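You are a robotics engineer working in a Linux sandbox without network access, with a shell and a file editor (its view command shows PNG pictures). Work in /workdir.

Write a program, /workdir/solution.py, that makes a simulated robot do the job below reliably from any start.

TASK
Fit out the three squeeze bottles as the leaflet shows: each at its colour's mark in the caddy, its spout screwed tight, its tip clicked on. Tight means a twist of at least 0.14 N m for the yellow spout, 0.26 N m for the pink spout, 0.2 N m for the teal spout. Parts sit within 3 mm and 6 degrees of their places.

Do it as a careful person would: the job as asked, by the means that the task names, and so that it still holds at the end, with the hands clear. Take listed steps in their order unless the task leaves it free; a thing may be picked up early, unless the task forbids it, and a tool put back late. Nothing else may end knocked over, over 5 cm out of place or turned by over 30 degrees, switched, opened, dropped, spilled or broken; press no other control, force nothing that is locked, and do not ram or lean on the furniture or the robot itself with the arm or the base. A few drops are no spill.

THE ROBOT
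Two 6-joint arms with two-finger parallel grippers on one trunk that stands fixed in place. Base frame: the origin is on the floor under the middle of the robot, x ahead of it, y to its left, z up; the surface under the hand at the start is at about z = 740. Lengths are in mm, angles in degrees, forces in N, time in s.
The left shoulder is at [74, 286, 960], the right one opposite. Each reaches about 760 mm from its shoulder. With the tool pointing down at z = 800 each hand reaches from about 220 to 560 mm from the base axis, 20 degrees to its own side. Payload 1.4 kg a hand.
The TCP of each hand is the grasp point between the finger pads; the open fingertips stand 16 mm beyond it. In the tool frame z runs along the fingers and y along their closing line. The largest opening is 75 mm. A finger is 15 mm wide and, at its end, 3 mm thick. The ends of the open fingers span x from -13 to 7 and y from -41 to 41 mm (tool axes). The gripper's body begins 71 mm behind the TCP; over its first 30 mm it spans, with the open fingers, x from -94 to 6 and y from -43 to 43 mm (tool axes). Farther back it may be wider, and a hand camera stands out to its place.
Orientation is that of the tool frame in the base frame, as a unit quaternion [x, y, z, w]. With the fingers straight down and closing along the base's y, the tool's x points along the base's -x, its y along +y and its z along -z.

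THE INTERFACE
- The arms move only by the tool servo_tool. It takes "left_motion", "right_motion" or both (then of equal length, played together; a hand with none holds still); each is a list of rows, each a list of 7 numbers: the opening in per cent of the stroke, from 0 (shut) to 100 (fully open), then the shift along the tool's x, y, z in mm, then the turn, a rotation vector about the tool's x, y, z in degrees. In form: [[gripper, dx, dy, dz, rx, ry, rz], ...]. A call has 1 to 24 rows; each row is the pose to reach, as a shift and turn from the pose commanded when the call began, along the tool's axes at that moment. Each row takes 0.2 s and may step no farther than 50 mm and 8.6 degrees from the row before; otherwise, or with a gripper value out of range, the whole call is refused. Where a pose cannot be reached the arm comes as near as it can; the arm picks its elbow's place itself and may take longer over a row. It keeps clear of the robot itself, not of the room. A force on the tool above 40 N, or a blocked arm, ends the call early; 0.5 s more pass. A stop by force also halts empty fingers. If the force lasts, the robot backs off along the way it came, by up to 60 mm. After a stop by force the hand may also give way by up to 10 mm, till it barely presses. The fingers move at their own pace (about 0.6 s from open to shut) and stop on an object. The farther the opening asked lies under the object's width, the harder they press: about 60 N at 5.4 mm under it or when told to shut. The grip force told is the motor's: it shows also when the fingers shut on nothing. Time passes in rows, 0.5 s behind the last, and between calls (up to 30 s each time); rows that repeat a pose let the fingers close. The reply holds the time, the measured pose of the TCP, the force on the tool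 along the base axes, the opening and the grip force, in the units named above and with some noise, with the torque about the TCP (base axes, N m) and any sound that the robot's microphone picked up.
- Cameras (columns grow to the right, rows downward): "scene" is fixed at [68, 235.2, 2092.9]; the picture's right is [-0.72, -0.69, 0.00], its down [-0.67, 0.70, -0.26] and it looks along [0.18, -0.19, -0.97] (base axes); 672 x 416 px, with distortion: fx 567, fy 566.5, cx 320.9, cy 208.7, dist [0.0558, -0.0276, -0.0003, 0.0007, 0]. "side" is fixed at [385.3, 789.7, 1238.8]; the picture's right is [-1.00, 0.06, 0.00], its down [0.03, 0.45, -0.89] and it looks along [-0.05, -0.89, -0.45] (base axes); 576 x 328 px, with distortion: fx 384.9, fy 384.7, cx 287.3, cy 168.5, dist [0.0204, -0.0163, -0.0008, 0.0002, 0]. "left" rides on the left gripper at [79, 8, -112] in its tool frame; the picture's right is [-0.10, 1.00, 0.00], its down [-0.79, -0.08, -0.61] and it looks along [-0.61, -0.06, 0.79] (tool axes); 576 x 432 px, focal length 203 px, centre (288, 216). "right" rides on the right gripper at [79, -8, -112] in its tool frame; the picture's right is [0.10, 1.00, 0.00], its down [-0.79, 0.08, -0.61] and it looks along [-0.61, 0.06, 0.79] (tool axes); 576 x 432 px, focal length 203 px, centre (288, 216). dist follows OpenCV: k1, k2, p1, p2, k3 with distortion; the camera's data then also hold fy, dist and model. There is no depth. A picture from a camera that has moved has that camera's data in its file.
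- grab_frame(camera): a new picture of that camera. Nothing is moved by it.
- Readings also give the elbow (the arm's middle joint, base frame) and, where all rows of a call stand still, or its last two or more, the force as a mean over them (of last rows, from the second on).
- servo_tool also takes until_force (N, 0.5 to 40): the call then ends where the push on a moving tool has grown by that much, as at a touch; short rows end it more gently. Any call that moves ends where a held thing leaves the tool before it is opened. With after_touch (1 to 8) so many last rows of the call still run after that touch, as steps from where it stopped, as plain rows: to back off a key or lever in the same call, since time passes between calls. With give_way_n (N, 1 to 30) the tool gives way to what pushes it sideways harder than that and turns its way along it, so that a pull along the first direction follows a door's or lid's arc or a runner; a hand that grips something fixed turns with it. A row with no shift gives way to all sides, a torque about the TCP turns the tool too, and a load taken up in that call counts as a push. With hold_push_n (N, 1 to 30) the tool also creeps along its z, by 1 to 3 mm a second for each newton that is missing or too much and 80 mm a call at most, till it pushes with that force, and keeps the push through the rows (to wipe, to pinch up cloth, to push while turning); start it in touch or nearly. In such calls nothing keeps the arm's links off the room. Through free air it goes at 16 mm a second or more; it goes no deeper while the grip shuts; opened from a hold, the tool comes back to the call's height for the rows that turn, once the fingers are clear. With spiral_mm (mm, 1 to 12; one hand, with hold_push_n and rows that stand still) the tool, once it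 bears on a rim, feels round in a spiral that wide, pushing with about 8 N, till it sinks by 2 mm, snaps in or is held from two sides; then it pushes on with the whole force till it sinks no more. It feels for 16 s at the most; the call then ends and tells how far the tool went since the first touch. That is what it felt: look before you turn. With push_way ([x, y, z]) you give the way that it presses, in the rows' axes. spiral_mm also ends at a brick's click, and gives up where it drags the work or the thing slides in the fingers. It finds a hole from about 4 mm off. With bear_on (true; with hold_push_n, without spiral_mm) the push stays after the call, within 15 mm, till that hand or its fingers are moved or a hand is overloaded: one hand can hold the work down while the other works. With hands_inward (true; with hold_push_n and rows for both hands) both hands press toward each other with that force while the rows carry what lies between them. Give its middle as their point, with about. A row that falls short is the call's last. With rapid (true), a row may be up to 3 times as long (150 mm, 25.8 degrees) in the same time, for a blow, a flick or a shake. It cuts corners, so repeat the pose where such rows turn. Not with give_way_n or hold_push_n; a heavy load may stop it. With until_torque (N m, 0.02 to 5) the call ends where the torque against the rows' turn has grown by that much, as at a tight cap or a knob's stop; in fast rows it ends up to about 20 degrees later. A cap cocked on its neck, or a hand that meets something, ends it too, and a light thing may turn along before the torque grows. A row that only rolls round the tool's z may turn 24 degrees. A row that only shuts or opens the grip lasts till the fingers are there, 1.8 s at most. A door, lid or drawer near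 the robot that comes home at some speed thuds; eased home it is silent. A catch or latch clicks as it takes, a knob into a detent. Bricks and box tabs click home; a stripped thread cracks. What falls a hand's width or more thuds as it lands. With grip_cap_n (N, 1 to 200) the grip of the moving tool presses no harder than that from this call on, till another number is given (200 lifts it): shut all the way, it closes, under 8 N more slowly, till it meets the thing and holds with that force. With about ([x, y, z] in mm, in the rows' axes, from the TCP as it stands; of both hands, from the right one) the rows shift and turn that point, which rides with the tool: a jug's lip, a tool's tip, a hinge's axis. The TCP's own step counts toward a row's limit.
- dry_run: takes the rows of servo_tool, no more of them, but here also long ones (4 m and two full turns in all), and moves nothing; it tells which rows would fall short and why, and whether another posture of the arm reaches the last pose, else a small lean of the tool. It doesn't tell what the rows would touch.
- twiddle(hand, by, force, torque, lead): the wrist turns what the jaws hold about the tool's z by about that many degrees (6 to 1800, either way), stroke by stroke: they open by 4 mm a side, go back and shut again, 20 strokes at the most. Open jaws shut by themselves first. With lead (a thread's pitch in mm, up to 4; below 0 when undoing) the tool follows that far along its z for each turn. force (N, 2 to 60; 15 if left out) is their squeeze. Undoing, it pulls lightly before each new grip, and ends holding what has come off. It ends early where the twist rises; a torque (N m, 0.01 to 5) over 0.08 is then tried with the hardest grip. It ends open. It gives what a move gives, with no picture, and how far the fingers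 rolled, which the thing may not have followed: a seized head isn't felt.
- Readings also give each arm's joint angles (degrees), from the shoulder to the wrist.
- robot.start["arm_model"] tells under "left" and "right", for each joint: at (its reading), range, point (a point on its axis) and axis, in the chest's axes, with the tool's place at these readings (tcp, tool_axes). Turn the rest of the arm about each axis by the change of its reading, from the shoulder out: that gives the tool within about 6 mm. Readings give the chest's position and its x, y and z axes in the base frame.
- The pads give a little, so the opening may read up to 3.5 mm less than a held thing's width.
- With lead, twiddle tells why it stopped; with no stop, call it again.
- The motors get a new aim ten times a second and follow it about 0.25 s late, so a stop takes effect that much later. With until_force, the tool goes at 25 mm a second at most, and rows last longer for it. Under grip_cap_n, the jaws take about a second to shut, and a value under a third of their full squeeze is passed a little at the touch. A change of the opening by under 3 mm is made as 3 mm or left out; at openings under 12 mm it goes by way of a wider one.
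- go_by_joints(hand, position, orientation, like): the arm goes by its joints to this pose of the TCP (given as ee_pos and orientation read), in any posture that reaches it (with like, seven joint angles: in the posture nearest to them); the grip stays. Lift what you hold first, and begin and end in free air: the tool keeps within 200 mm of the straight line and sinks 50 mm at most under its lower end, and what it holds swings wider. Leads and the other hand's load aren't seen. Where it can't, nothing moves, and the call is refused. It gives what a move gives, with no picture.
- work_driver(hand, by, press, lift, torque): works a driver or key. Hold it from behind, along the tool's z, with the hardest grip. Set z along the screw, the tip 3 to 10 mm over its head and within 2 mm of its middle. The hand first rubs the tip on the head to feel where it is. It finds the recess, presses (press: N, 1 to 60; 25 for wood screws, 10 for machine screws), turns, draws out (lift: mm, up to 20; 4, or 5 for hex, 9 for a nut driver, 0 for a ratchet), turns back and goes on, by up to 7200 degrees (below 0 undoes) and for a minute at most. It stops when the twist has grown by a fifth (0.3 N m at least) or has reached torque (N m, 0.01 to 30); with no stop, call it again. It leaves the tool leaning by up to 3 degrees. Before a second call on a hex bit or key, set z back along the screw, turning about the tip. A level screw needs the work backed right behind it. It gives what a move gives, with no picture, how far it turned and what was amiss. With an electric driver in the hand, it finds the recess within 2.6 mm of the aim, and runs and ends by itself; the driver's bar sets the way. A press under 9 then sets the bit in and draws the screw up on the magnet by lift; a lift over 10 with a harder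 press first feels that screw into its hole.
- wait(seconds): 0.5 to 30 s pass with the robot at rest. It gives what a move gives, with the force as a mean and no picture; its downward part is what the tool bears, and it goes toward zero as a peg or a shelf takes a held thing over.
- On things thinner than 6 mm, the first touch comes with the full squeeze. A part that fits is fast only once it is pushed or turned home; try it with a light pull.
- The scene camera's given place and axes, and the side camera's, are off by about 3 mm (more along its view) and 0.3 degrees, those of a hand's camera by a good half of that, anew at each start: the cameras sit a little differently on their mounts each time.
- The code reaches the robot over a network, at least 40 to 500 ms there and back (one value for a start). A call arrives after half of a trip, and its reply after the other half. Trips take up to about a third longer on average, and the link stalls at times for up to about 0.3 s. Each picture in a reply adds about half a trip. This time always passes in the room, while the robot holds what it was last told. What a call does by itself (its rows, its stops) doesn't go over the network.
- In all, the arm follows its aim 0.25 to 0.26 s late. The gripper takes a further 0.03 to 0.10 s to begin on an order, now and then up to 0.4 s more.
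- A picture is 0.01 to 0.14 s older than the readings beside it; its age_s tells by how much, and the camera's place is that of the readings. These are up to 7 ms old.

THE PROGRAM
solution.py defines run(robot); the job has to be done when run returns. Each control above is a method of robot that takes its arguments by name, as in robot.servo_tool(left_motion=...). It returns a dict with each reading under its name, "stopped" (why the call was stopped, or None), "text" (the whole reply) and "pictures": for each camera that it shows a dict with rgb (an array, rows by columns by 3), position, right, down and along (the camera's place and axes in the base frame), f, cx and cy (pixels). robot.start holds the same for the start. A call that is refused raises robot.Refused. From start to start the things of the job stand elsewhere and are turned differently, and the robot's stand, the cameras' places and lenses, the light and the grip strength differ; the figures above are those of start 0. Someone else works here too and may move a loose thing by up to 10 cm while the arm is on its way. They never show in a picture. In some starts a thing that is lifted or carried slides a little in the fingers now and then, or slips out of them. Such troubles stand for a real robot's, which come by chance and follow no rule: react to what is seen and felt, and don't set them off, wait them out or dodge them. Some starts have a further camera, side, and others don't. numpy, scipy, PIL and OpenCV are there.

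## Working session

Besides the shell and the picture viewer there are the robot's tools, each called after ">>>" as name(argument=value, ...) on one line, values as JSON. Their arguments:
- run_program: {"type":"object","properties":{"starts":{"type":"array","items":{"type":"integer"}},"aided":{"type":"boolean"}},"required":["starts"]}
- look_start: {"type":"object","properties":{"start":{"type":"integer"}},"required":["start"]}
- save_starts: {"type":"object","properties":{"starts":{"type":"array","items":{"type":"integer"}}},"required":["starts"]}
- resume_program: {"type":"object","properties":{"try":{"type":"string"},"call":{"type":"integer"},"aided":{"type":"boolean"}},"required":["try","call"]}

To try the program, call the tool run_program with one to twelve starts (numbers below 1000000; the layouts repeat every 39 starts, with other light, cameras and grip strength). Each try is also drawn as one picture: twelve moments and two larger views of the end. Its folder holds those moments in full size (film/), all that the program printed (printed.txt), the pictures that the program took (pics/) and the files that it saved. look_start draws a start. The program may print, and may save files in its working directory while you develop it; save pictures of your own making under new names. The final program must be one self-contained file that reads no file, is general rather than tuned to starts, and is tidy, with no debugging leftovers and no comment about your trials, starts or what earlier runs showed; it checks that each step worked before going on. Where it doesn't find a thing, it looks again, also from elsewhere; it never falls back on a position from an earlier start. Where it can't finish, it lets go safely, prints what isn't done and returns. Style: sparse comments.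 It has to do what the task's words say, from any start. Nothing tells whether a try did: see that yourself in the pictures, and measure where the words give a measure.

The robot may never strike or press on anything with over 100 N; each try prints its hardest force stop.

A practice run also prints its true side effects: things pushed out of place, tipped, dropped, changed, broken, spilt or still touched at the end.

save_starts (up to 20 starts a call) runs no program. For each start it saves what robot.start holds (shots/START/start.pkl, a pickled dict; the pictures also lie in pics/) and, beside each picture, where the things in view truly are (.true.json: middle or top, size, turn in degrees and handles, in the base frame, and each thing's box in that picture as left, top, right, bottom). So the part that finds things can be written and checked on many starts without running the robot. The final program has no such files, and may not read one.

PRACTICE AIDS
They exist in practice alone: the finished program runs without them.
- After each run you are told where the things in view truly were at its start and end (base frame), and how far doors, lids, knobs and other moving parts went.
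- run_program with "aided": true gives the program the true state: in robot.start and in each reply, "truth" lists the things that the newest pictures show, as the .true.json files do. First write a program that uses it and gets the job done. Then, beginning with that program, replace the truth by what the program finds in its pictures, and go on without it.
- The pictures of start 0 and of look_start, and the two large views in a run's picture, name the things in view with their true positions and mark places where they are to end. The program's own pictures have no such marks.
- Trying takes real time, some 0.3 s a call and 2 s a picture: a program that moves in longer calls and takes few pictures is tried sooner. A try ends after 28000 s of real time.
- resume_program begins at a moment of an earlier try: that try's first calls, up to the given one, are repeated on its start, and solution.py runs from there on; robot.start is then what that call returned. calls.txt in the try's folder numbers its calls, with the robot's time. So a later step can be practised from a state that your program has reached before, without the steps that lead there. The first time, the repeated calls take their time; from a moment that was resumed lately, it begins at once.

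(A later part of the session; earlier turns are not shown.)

```bash
cd /workdir/dev; cat src/j_handle.py src/k_fit.py src/l_run.py
```

```text
# ---------------------------------------------------------------- taking and setting down

def go(world, arm, T):
    """Brings a hand to a pose; the other one makes way if it must."""
    a, other = arm.solve(T), world.other(arm)
    if leeway(a) < 0:
        raise Trouble(f'the {arm.hand} hand does not reach')
    if norm(other.tool()[:3, 3] - T[:3, 3]) < 330:
        other.park()
    arm.travel(a)


def view(world, part, point, headings, leans):
    """A picture of a point on a part from close by, looking along the first heading that is free; or None."""
    options = []
    for (rank, heading), lean, arm in itertools.product(enumerate(headings), leans, world.arms.values()):
        T = pose(attitude(heading, lean), point) @ pose(np.eye(3), [14, 0, -36])
        a = arm.solve(T)
        if not arm.engaged and leeway(a) > 4:
            options.append((rank / 2 + leans.index(lean) / 2 + norm(a - arm.joints) / 3, arm, T))
    for _, arm, T in sorted(options, key=lambda o: o[0]):
        sight = np.linspace(point, apply(T, arm.camera[:3, 3]), 30)[3:]
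        if world.gap(arm, arm.solve(T), opening=60) > 9 and world.distance(sight, (part,)).min() > 5:
            arm.opening = 60.0
            go(world, arm, T)
            return world.look(arm)
    return None


def measure_loose(world, shot, part, reaches=(7, 4, 2.5, 1.5, 1.5)):
    old = part.T
    if showing(shot, part, old)[0] < 0.25:
        return
    T, share = fit_part(part, old, [shot], world.resting(part, old, 5, world.rest_tilt(part, old)), reaches, 0.1)
    note('loose', part, share, np.array(showing(shot, part, T)), T[:3, 3] - old[:3, 3], angle(T[:3, 2], old[:3, 2]))
    if share < 0.2 or share < 0.4 and showing(shot, part, T)[1] < 0.35:
        part.forget()
        raise Trouble(f'the {part} is not where it was')
    part.T = T


def measure_held(world, shot):
    """Measures how the part sits in the fingers, where it may have slid or swung."""
    arm = shot.arm
    part, tool = arm.held, shot.T @ inv(arm.camera)
    grip = UP * HANDLING[part.shape].grips[0][0]
    point = apply(arm.grasp, grip)
    sight = unit((point - arm.camera[:3, 3]) * [1, 0, 1])

    def fitted(swing, mm, reaches):
        expected = moved(arm.grasp, rad([0, 0, 0, 0, swing, 0]), point)

        def prior(T):
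            G = inv(tool) @ T
            shift, turn = apply(G, grip) - point, G[:3, 2] - expected[:3, 2]
            return np.r_[shift / [mm, 0.4, mm], shift @ sight / (mm / 6), turn / rad([2.5 * mm, 0.7, 2.5 * mm])]

        return fit_part(part, tool @ expected, [shot], prior, reaches, 0.05)

    T, share = fitted(0, 1.5, (3, 2, 1.5, 1.5))
    other = max((fitted(swing, 4.0, (8, 5, 3, 2, 1.5, 1.5)) for swing in (0, -15, 15, -30, 30, -50, 50)), key=lambda f: f[1])
    note('  shares', share, other[1])
    if other[1] > share + 0.12:
        T, share = other
    G = inv(tool) @ T
    note('held', part, share, np.array(showing(shot, part, T)), apply(G, grip) - point, np.degrees(cross(arm.grasp[:3, 2], G[:3, 2])))
    arm.grasp, part.T = G, arm.tool() @ G


def as_held(arm):
    """The grasp that a hand has in fact."""
    axis, height = arm.grasp[:3, 2], HANDLING[arm.held.shape].grips[0][0]
    x, _, z = apply(arm.grasp, UP * height)
    return Grasp(arm, arm.held.shape, -np.degrees(np.arctan2(axis[0], -axis[2])), (height, x, z))


def darkness(shot, part, end):
    """How much darker the middle of a tip's end is than the ring around it, from 0 to 1."""
    face = apply(part.T, np.vstack([circle(8) * 1.5, circle(16) * 5]) + UP * end)
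    values = shot.sample(shot.project(face)).max(1)
    return 1 - values[:8].mean() / np.percentile(values[8:], 70)


def find_open_end(world, tip):
    """Looks at a tip's ends; the open one has a dark hole."""
    evidence = 0.0
    for end, sign in sorted([(0, -1), (TIP.length, 1)], key=lambda e: e[1] * (tip.axis[0] - 3 * tip.axis[2])):
        if sign * tip.axis[2] < -0.5 or abs(evidence) > 0.12:
            continue
        headings = range(0, 360, 30) if on_end(tip.T) else bearing(-sign * tip.axis) + np.array([0, 20, -20, 35, -35])
        shot = view(world, tip, tip.point(end), headings, (-10, 0, -20) if sign * tip.axis[2] > 0.5 else (22, 10, 34))
        if shot:
            measure_loose(world, shot, tip)
            evidence -= sign * (darkness(shot, tip, end) - 0.25)
            note('end', tip, end, darkness(shot, tip, end), tip.tilt, snapshot(shot, tip.point(end)))
    if evidence < 0:
        tip.T = tip.T @ pose(ry(np.pi), UP * TIP.length)
    tip.ends_known = True


def close_in(world, arm, sight, point, approach):
    """Brings the open fingers onto a thing; sight takes a picture and gives the tool's pose for the grip."""
    go(world, arm, backed(sight(None), approach))
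    tool = sight(world.look(arm))
    if norm(cross(tool[:3, 3] - arm.tool()[:3, 3], tool[:3, 2])) > 4:
        arm.line(backed(tool, approach), 8)
        tool = sight(world.look(arm))
    arm.line(backed(tool, 14), 8)
    tool = sight(world.look(arm))
    arm.settle(backed(tool, 14), 1.5, point, tool[:3, 2], 0.3, tries=2)
    arm.line(tool, 5)
    return arm.settle(tool, 0.9, point, tries=4)


def take(world, part, grasp, tool):
    arm, how, on_part = grasp.arm, HANDLING[part.shape], inv(part.T) @ tool
    clear = max(c for c in (5, 8, 11) if c == 5 or world.gap(arm, arm.solve(tool), (part,), grasp.width + 2 * c) > ROOM)
    arm.opening = min(grasp.width + 2 * clear, 75)

    def sight(shot):
        if shot:
            measure_loose(world, shot, part)
            if room_at(world, arm, [part.T @ on_part], (part,), arm.opening, 0.5) < 0.5:
                raise Shifted(f'the {part} lies otherwise than it seemed')
        return part.T @ on_part

    miss = close_in(world, arm, sight, grasp.point, how.approach)
    before = inv(arm.tool()) @ part.T
    width = arm.grip(0, grip_cap_n=how.squeeze)
    note('gripped', part, miss, width, arm.reading('gripper_force'))
    if not grasp.width - 5 < width < grasp.width + 3:
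        arm.release(grasp.width + 2 * clear, how.approach)
        part.forget()
        raise Trouble(f'the grip missed the {part}')
    axis = unit(before[:3, 2] * [1, 0, 1])
    point = apply(before, UP * grasp.height) * [1, 0, 1]
    arm.held, arm.grasp = part, pose(rot(cross(before[:3, 2], axis)) @ before[:3, :3], point - grasp.height * axis)
    arm.line(lifted(arm.tool(), 25), 8, partly=True)
    measure_held(world, world.look(arm))


def tool_for(arm, goal, near):
    """The tool's pose, close to a planned one, that brings the held part's foot and axis to the goal."""
    T = near @ arm.grasp
    return pose(rot(cross(T[:3, 2], goal[:3, 2])) @ T[:3, :3], goal[:3, 3]) @ inv(arm.grasp)


def grounded(world, arm, tool):
    """A tool's pose, raised or lowered till the held thing or the hand just meets the ground."""
    P = apply(tool, np.vstack([apply(arm.grasp, arm.held.shape.cloud), hand_points(arm.hand, arm.width + 8)]))
    return lifted(tool, -(P[:, 2] - world.floor(P)).min())


def set_down(world, grasp, tool):
    arm, part = grasp.arm, grasp.arm.held
    planned = tool @ inv(grasp.on_part)
    go(world, arm, lifted(tool, 22))
    measure_held(world, world.look(arm))
    corrected = grounded(world, arm, tool_for(arm, planned, tool))
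    tool = corrected if room_at(world, arm, [corrected], (part, 'floor'), arm.width + 8, 1.0) > 2 else grounded(world, arm, tool)
    arm.line(tool, 5)
    miss = arm.settle(tool, 1.0, grasp.point, tries=3)
    note('down', part, miss, apply(part.T, part.shape.cloud)[:, 2].min(), part.tilt)
    releases = HANDLING[part.shape].releases
    rest = min(releases, key=lambda rest: np.abs(np.subtract(releases[rest], part.tilt)).min())
    arm.held, part.T = None, laid(world, part.shape, part.middle[:2], direction(rest, bearing(part.axis)))
    arm.release(grasp.width + 9, HANDLING[part.shape].approach)
    measure_loose(world, world.look(arm), part, (12, 8, 4, 2.5, 1.5))


def move_caddy(world, arm, G, end):
    arm.opening = CADDY_OPENING
    miss = close_in(world, arm, lambda shot: world.places['caddy'] @ G, CADDY_PAD, 35)
    width = arm.grip(0, grip_cap_n=50)
    note('caddy gripped', miss, width)
    if not 9 < width < 30:
        arm.release(CADDY_OPENING, 35)
        raise Trouble('the grip missed the caddy')
    arm.held, arm.grasp, world.places['caddy'] = Part('', Caddy), inv(G), None
    try:
        arm.line(lifted(arm.tool(), CADDY_LIFT), 6, partly=True)
        go(world, arm, lifted(end @ G, CADDY_LIFT))
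        world.look(arm)
        arm.line(lifted(end @ G, 8), 6)
        arm.settle(lifted(end @ G, 8), 2.0, CADDY_PAD, tries=2)
    finally:
        lower_caddy(world, arm)
    shot = world.look(arm, reach=12)
    note('caddy moved', shot.found, world.places['caddy'][:3, 3] - end[:3, 3], bearing(world.places['caddy'][:3, 0]) - bearing(end[:3, 0]))


def lower_caddy(world, arm):
    try:
        if arm.width > 5:
            arm.line(lifted(grounded(world, arm, arm.tool()), -2), 4, partly=True)
            arm.bear(2, 3, 0)
            note('caddy down', arm.held.T[:3, 3], arm.reading('wrist_force'))
    finally:
        T, arm.held = arm.held.T, None
        foot = world.floor(T[None, :3, 3])[0]
        world.set_place('caddy', pose(rz(rad(bearing(T[:3, 0]))), [*T[:2, 3], foot + CADDY_HALF[2]]), np.array([6, 6, 0, 0, 0, rad(5)]))
        arm.release(CADDY_OPENING, 40)


# ---------------------------------------------------------------- fitting

ASIDES = [(0, 0), (0, 0), (1.3, 0), (-1.3, 0), (0, 1.2), (0, -1.2), (2.6, 0), (-2.6, 0)]


def measure_fitted(world, shot, colour):
    """Measures where a bottle stands in its hole; what is on it goes along."""
    stack = [part for part in (world.parts[colour, shape] for shape in HANDLING) if part.on_caddy is not None]
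    for part in stack[:2]:
        old = part.T
        if showing(shot, part, old)[0] < 0.25:
            continue
        T, share = fit_part(part, old, [shot], lambda T: np.r_[(T[:3, 3] - old[:3, 3]) / [2, 2, 0.1], T[:2, 2] / 0.004],
                            (5, 3, 2, 1.5), 0.1)
        note('fitted', part, share, np.array(showing(shot, part, T)), T[:3, 3] - old[:3, 3])
        if share > 0.2 and norm((T[:3, 3] - seat_of(world, part)[:3, 3])[:2]) < 4:
            for each in stack[stack.index(part):]:
                world.fix(each, shifted(each.T, (T[:3, 3] - old[:3, 3]) * [1, 1, 0]))
            world.note_solids(shot)


def put_on(world, grasp, tool):
    """Puts the held part in its place, from just over the rim, and tries again where it comes to rest on that."""
    arm, part = grasp.arm, grasp.arm.held
    how = HANDLING[part.shape]
    go(world, arm, lifted(tool, how.entry + 16))
    for attempt, aside in enumerate(ASIDES):
        for hover in (9, 4) if attempt == 0 else (4,):
            shot = world.look(arm)
            measure_held(world, shot)
            measure_fitted(world, shot, part.colour)
            foot, sight = arm.grasp[:3, 3], unit(part.T[:3, 3] - shot.eye)
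            seat = shifted(seat_of(world, part), rz(rad(bearing(sight))) @ [*aside, 0])
            swing = arm.levers(arm.joints, foot)[:3, 1]
            over = shifted(tool_for(arm, seat, tool), UP * how.entry + swing * hover / swing[2])
            if part.tilt > 2.5:
                arm.line(over, 5)
            miss = arm.settle(over, 0.5, foot, unit(swing), 0.25)
        above, tilt = part.T[2, 3] - seat[2, 3], part.tilt
        dip = [arm.joints - np.eye(6)[1] * mm / swing[2] for mm in np.linspace(0, above - how.entry + 2.5, 4)[1:]]
        end = lifted(arm.tool(dip[-1]), 1.5 - how.entry)
        arm.follow(dip + arm.straight(arm.tool(dip[-1]), end, 4), learn=False)
        left0 = part.T[2, 3] - seat[2, 3]
        if 1.5 < part.T[2, 3] - seat[2, 3] < how.entry - 1:
            arm.bear(2, 3, 0)
        left = part.T[2, 3] - seat[2, 3]
        world.snap(arm) and note('put', part, attempt, 'miss', miss, 'tilt', tilt, 'h', above, left0, left, (part.T[:3, 3] - seat[:3, 3])[:2], truth(part), truth(world.under(part)))
        if left < 0.45 * how.entry:
            return
        arm.line(lifted(arm.tool(), how.entry + 7 - left), 4)
    raise Trouble(f'the {part} does not go on')


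def leave(world, grasp):
    """Lets go of a part that is in its place."""
    arm, part = grasp.arm, grasp.arm.held
    arm.held = None
    world.fix(part, seat_of(world, part))
    arm.release(grasp.width + 9, HANDLING[part.shape].approach)
    shot = world.look(arm)
    measure_fitted(world, shot, part.colour)
    note('left', part, np.array(showing(shot, part, part.T)), truth(part))


def turned(arm, T, part, degrees):
    """Joint angles for turning the tool from T clockwise about a part's axis."""
    S = pose(np.eye(3), part.T[:3, 3] - T[:3, 1] * local(T, part.T[:3, 3])[1])
    path = [arm.solve(S @ pose(rz(-rad(d)), [0, 0, 0]) @ inv(S) @ T) for d in np.linspace(0, degrees, int(abs(degrees) / 7) + 2)]
    return list(itertools.takewhile(lambda a: leeway(a) > 0, path))


def reach_for(world, grasp, part, heading, opening, approach):
    """Brings the open fingers around a part that is in the caddy."""
    def sight(shot):
        if shot:
            measure_fitted(world, shot, part.colour)
        return grasp.tool(plumb(part), heading)

    grasp.arm.opening = opening
    return close_in(world, grasp.arm, sight, grasp.point, approach)


def grip_fitted(grasp, part, force):
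    width = grasp.arm.grip(0, grip_cap_n=force)
    grasp.arm.steadies = part
    if not grasp.width - 5 < width < grasp.width + 3:
        raise Trouble(f'the grip missed the {part}')


def turn_back(stroke, spout, heading):
    """Opens the fingers and turns them from a heading back to the stroke's start."""
    arm = stroke.grasp.arm
    arm.grip(TURNING_OPENING)
    tools = [stroke.grasp.tool(plumb(spout), h) for h in np.linspace(heading, stroke.start, int((stroke.start - heading) / 8) + 2)]
    arm.follow([a for a in map(arm.solve, tools[1:]) if leeway(a) > 0])
    return arm.settle(tools[-1], 1.5, stroke.grasp.point, tries=2)


def spin_on(world, spout):
    """Turns a spout down its thread; pressed into its hole, the bottle stays put till the spout seats."""
    stroke = min(filter(None, (best_stroke(world, arm, spout) for arm in world.arms.values())), key=lambda s: s.cost, default=None)
    if not stroke:
        raise Trouble(f'no hand can turn the {spout}')
    arm, bottle = stroke.grasp.arm, world.under(spout)
    note('stroke', arm.hand, stroke.grasp.lean, stroke.start, stroke.span)
    reach_for(world, stroke.grasp, spout, stroke.start, TURNING_OPENING, HANDLING[SPOUT].approach)
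    while True:
        grip_fitted(stroke.grasp, spout, 45)
        path = turned(arm, arm.tool(), spout, stroke.span)
        arm.follow(path[:1] * 2 + path, rest=2, learn=False, press=np.minimum(np.arange(1, len(path) + 3) * 4, 10))
        arm.bear(5, 0)
        spout.turn += stroke.span
        world.fix(spout, lifted(bottle.T, max(HANDLING[SPOUT].seat - spout.turn / 120, SPOUT_HOME)))
        note('spun', spout.turn, arm.width, apply(arm.tool(), stroke.grasp.point) - spout.point(stroke.grasp.height))
        if spout.turn >= THREAD:
            break
        turn_back(stroke, spout, stroke.start - stroke.span)
    arm.release(TURNING_OPENING, HANDLING[SPOUT].approach)
    measure_fitted(world, world.look(arm), spout.colour)
    note('spun on', truth(spout), truth(bottle))


THREAD = 500


def screw_tight(world, spout):
    if spout.turn < THREAD:
        spin_on(world, spout)
    tighten(world, spout)


def best_press(world, tip):
    """The grasp and tool's pose by which a tip is best pushed home, or None."""
    options = []
    for arm, lean in itertools.product(world.arms.values(), (0, 10, 20, 30, 40)):
        grasp = Grasp(arm, TIP, lean, PRESSING_GRIP)
        found = best_tool(world, grasp, tip, plumb(tip), range(0, 360, 10), 5, -6.0, 5.0)
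        if found:
            options.append((found[0] + lean / 30, grasp, bearing(found[1][:3, 1]) - 90))
    return min(options, key=lambda o: o[0], default=None)


PRESSING_GRIP = (12, 0, 9)


# ---------------------------------------------------------------- the job

def carry_out(planner, move, onward):
    world, part = planner.world, planner.part
    part.moves += 1
    describe(world, part, move, move.last)
    take(world, part, move.grasp, move.pick)
    planned, move = move, planner.amended(move, as_held(move.grasp.arm), onward)
    if not move:
        raise Trouble(f'the {part} has swung in the fingers')
    if move is not planned: describe(world, part, move._replace(pick=planned.pick), move.last)
    if move.last:
        put_on(world, move.grasp, move.place)
        leave(world, move.grasp)
    else:
        set_down(world, move.grasp, move.place)


def make_room(world):
    """Chooses where the caddy is worked at, clears what is in the way there and brings the caddy."""
    if world.station is None:
        world.station = choose_station(world)
    station = world.station
    world.reserved = station.reserved()
    for _ in range(12):
        blockers = [Planner(world, part) for part in world.loose() if part.moves < 3 and station.in_the_way(part)]
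        planner, move = next(((planner, move) for planner in blockers if (move := planner.aside())), (None, None))
        note('blockers', *[b.part for b in blockers])
        if not move:
            break
        carry_out(planner, move, False)
    C = world.places['caddy']
    if not world.fitted() and (norm(C[:3, 3] - station.C[:3, 3]) > 15 or abs(C[:3, 0] @ station.C[:3, 0]) < np.cos(rad(8))):
        carry = best_carry(world, station.C)
        if not carry:
            world.station = None
            raise Trouble('the caddy cannot be carried')
        move_caddy(world, *carry[1:])


def advance(world, waiting):
    """Makes one move with one of these parts."""
    for part in sorted(waiting, key=lambda part: part.moves // 3):
        if part.T is None or part.moves > 8:
            continue
        if not part.ends_known:
            find_open_end(world, part)
        planner = Planner(world, part)
        move = planner.next_move()
        if move:
            return carry_out(planner, move, True)
    raise Trouble(f'no way to take the {waiting[0]}')


def work(world):
    """Goes on with the job from where it stands, in the leaflet's order."""
    if not world.marks_read:
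        raise Trouble('the marks on the caddy cannot be read')
    make_room(world)
    for shape, finish in (BOTTLE, None), (SPOUT, screw_tight), (TIP, click_on):
        stage_mark(world, shape)
        while waiting := [part for part in world.parts.values() if part.shape is shape and not part.done]:
            placed = next((part for part in waiting if part.on_caddy is not None), None)
            if placed:
                finish and finish(world, placed)
                placed.done = True
                continue
            try:
                advance(world, waiting)
            except Shifted as trouble:
                note('SHIFTED', trouble)


def put_away(world, arm):
    """Sets down what a hand holds, at rest if there is a way, else as it lies in the fingers."""
    part = arm.held
    arm.line(lifted(arm.tool(), 20), 6, partly=True)
    move = Planner(world, part).detour([Move(0.0, as_held(arm))], False)
    if move:
        return set_down(world, move.grasp, move.place)
    for lean, spot, heading in itertools.product((0, 20, -20), free_spots(world, part, [arm.hand], 8), range(-90, 91, 30)):
        tool = grounded(world, arm, pose(attitude(heading, lean), np.r_[spot, TABLE]))
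        if room_at(world, arm, (tool, lifted(tool, 25)), (part, 'floor'), arm.width + 8) > ROOM:
            go(world, arm, lifted(tool, 25))
            arm.line(tool, 5)
            arm.held = None
            part.forget()
            return arm.release(arm.width + 10, 50)
    raise Trouble(f'no place to set the {part} down')


def let_go(world):
    """Frees both hands, the upper one first."""
    for arm in sorted(world.arms.values(), key=lambda arm: -arm.tool()[2, 3]):
        if arm.held and arm.grip(0) > 4:
            put_away(world, arm)
        elif arm.held or arm.steadies:
            if arm.held:
                arm.held.forget()
            arm.held = None
            arm.release(arm.width + 12, 45)
        elif world.gap(arm, arm.joints) < 15:
            arm.line(backed(arm.tool(), 40), 7, partly=True)


def run(robot):
    world = World(robot)
    for _ in range(ROUNDS):
        try:
            let_go(world)
            survey(world)
            if all(part.done for part in world.parts.values()):
                break
            work(world)
        except Trouble as trouble:
            print('Trouble:', trouble)
            trouble_mark(world, trouble)
    for step in (lambda: let_go(world)), *[arm.park for arm in world.arms.values()]:
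        try:
            step()
        except Trouble as trouble:
            print('Trouble:', trouble)
    undone = [str(part) for part in world.parts.values() if not part.done]
    print('Not done: ' + ', '.join(undone) if undone else 'All three bottles are fitted out.')
```

```bash
cd /workdir/dev; cat debug.py e5.py ed.py n.sh
```

```text
import pickle, time, traceback
np.set_printoptions(precision=2, suppress=True, linewidth=170)


class Recorder:
    def __init__(s, robot):
        s.robot, s.start, s.Refused, s.log, s.truth = robot, robot.start, robot.Refused, [], {}
        s.base = 0; s.world = None; REC[0] = s; s.keep('start', {}, robot.start)

    def keep(s, name, k, r):
        for t in r.get('truth', []):
            s.truth[t['name']] = t
        r = dict(r)
        if 'pictures' in r:
            r['pictures'] = {c: dict(p, rgb=cv2.imencode('.png', p['rgb'])[1]) for c, p in r['pictures'].items() if c in SIDE}
        if s.world and s.log and not isinstance(s.log[-1][2], str): s.log[-1][2]['_state'] = state(s.world)
        s.log.append((name, k, r))

    def __getattr__(s, name):
        def call(**k):
            try:
                r = getattr(s.robot, name)(**k)
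            except s.Refused as e:
                s.log.append((name, k, str(e)))
                raise
            s.keep(name, k, r)
            return r
        return call

    def save(s):
        pickle.dump(s.log, open('log.pkl', 'wb'))


def true_frame(w, rec):
    """Takes the program's frame to the true one, by the board."""
    b = rec.truth['bottle board']; B = w.places['board']
    T = pose(rz(rad(b['yaw'])), b['centre'])
    if T[:3, 0] @ B[:3, 0] < 0: T = T @ pose(rz(np.pi), [0, 0, 0])
    return T @ inv(B)


def compare(w, rec, parts=None):
    G = true_frame(w, rec); out = []
    for p in parts or w.parts.values():
        t = rec.truth.get(str(p).replace('bottle', 'squeeze bottle'))
        if p.T is None or t is None: out.append(f'{p}: {"NOT FOUND" if p.T is None else "no truth"}'); continue
        out.append('%s: %.2f %s t%d/%d' % (p, getattr(p, 'score', 0), (apply(G, p.middle) - t['centre']).round(1), round(p.tilt), t['tilt']))
    if not parts:
        t = rec.truth['bottle caddy']; C = G @ w.places['caddy']
        out.append('caddy %s yaw %.1f t%.0f/%d' % ((C[:3, 3] - t['centre']).round(1), (np.degrees(np.arctan2(C[1, 0], C[0, 0])) - t['yaw'] + 180) % 360 - 180, angle(C[:3, 2], UP), t['tilt']))
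    return ' | '.join(out)


NOTES = []


def note(*a):
    NOTES.append(' '.join('%.2f' % x if isinstance(x, float) else str(np.round(x, 1)) if isinstance(x, np.ndarray) else str(x) for x in a))


def save_notes():
    open('notes.txt', 'w').write('\n'.join(NOTES) + '\n')


REC = [None]
def truth(p):
    t = REC[0] and REC[0].truth.get(str(p).replace('bottle', 'squeeze bottle'))
    return 'true %s y%d t%d' % (t['centre'], t['yaw'], t['tilt']) if t else ''
def desc(T): return '%s l%d' % (T[:3, 3].round().astype(int), angle(-T[:3, 2], UP) * np.sign(-T[2, 0]))
def describe(w, part, m, last):
    note('MOVE', part, 'last' if last else 'via', m.grasp.arm.hand, round(m.grasp.lean), m.grasp.point, desc(m.pick), '>', desc(m.place), 'cost', m.cost, 'call', len(REC[0].log) if REC[0] else '', truth(part))
def snapshot(shot, point):
    if not hasattr(shot, 'rgb'): return ''
    u, v = shot.project(point).round().astype(int); name = 'snap%d.png' % len(NOTES)
    cv2.imwrite(name, cv2.getRectSubPix(shot.rgb, (40, 40), (float(u), float(v)))[..., ::-1]); return name


class Keep(pickle.Pickler):
    def persistent_id(s, o):
        if isinstance(o, Recorder): return 'robot'
        if isinstance(o, Shape): return o.name.upper()
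        if isinstance(o, type) and globals().get(o.__name__) is o: return o.__name__
def dump(w, tag):
    reply, w.reply = w.reply, None
    with open(tag + '.pkl', 'wb') as f: Keep(f).dump((w, REC[0].truth, REC[0].base + len(REC[0].log) - 1))
    w.reply = reply; note('DUMP', tag, 'call', REC[0].base + len(REC[0].log) - 1, 't', reply['time_s']); save_notes()
def load(rec, path):
    u = type('U', (pickle.Unpickler,), {'persistent_load': lambda s, n: rec if n == 'robot' else globals()[n]})
    w, t, rec.base = u(open('/workdir/runs/' + path + '.pkl', 'rb')).load(); w.reply = rec.start; rec.truth = {**t, **rec.truth}
    for h, a in w.arms.items(): a.error = w.errors[w.SLOT[h]]
    rec.world = w
    return w
def sounds(r): return {k[-22:]: v for k, v in r.items() if v and 'allow' not in k and not k.startswith(('left_', 'right_', 'chest', 'time', 'text', 'truth', 'pictures', '_'))}
def force(arm): r = arm.world.reply; return np.array(r.get(arm.hand + '_mean force', r[arm.hand + '_wrist_force']))
def stage_mark(w, shape):
    if REC[0] and not any(p.on_caddy is not None for p in w.parts.values() if p.shape is shape): dump(w, shape.name)
def trouble_mark(w, t): note('TROUBLE', t, 'call', REC[0].base + len(REC[0].log) - 1, traceback.extract_tb(t.__traceback__)[-2].name); save_notes()
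def state(w):
    return dict(parts={str(p): p.T for p in w.parts.values() if p.T is not None}, places=dict(w.places), tools={h: a.tool() for h, a in w.arms.items()},
                shot=getattr(w, 'last_shot_T', None), errors=w.errors.copy())
_look, _init = World.look, World.__init__
def _looking(w, arm, **k):
    shot = _look(w, arm, **k); w.last_shot_T = shot.T; return shot
def _starting(w, robot):
    _init(w, robot); robot.world = w
World.look, World.__init__ = _looking, _starting
def tighten(w, s):
    c = s.colour; limit = {'pink': .45, 'teal': .38, 'yellow': 1.2}[c]; dump(w, 'spun_' + c)
    pr = best_pairing(w, c); b = w.parts[c, BOTTLE]; st = pr.stroke; H, T = pr.grasp.arm, st.grasp.arm
    note('PAIR', c, pr.cost, H.hand, pr.heading, pr.grasp.lean, st.grasp.lean, st.start, st.span)
    note('miss', reach_for(w, pr.grasp, b, pr.heading, HOLD_OPENING, HOLD_APPROACH)); grip_fitted(pr.grasp, b, 30)
    note('miss', reach_for(w, st.grasp, s, st.start, TURNING_OPENING, 48))
    def tell(tag):
        r = w.reply; lag = np.degrees(ik(T.hand, T.aim) - T.joints)
        head = (tag, 'Mz', r[T.hand + '_ft_torque'][2], r[H.hand + '_ft_torque'][2], 'lag', lag[[0, 4, 5]], 'hd %.1f %.1f' % (bearing(T.tool()[:3, 1]), bearing(H.tool()[:3, 1])), sounds(r) or '')
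        w.snap(T); t = REC[0].truth; note(*head, *['%s %d t%d' % (np.array(t[n]['centre'], int), t[n]['yaw'], t[n]['tilt']) for n in (str(s), c + ' squeeze bottle')])
        return abs(r[T.hand + '_ft_torque'][2]), sounds(r)
    for k in range(8):
        grip_fitted(st.grasp, s, 60); tell('grip'); done = False
        path = turned(T, T.tool(), s, st.span)
        for a in path[1:]:
            T.follow([a], rest=2, learn=False)
            m, snd = tell('step')
            if m > limit or snd: done = True; break
        T.bear(0); tell('relax')
        if done: break
        turn_back(st, s, st.start - st.span)
    T.release(46, 48); tell('off'); T.park(); H.release(HOLD_OPENING, HOLD_APPROACH)
def click_on(w, tip):
    dump(w, 'tip_' + tip.colour)
    _, grasp, heading = best_press(w, tip); arm = grasp.arm
    note('PRESS', arm.hand, grasp.lean, heading, reach_for(w, grasp, tip, heading, 24, 32), truth(tip), truth(w.under(tip)))
    grip_fitted(grasp, tip, 60); z0 = arm.tool()[:3, 3]
    for f in range(4, 41, 4):
        arm.bear(f - 2, f); r = w.reply; F = force(arm); w.snap(arm)
        note('press', f, arm.tool()[:3, 3] - z0, F.round(), arm.width, sounds(r), truth(tip), truth(w.under(tip)))
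        if sounds(r): break
    arm.bear(f / 2, 0); arm.release(24, 32); w.look(arm); note('pressed', truth(tip), truth(w.under(tip)))
job = run
def run(robot):
    rec = Recorder(robot)
    try: job(rec)
    except Exception: note(traceback.format_exc()[-700:])
    finally: rec.save(); save_notes()
ROUNDS = 4
def sub(p,a,b):
    p=p if '/' in p else '/workdir/dev/src/'+p
    s=open(p).read(); assert s.count(a)>=1,(p,a); open(p,'w').write(s.replace(a,b))
def between(p,a,b,new):
    """Replaces from the start of a up to (not including) b."""
    p=p if '/' in p else '/workdir/dev/src/'+p
    s=open(p).read(); i=s.index(a); j=s.index(b,i+1) if b else len(s); open(p,'w').write(s[:i]+new+s[j:])
#!/bin/bash
# n.sh RUN [from-pattern] [lines] ; X = further lines to leave out
f=/workdir/runs/$1/notes.txt
grep -v "^   cand\|^station\|^  File\|^    \|^Trace\|^  shares\|^  check\|^  caddy check\|^SURVEY\|^DUMP${X:+\|$X}" $f | sed 's/np.float64//g; s/np.int64//g; s/  */ /g; s/\[ /[/g; s/ \]/]/g; s/\.0,/,/g; s/\.0\]/]/g; s/\. / /g; s/\.\]/]/g; s/yellow /y/g; s/pink /p/g; s/teal /t/g' | if [ -n "$2" ]; then grep -m1 -A${3:-20} "$2"; else tail -n ${3:-12}; fi | cut -c1-${W:-170}
```

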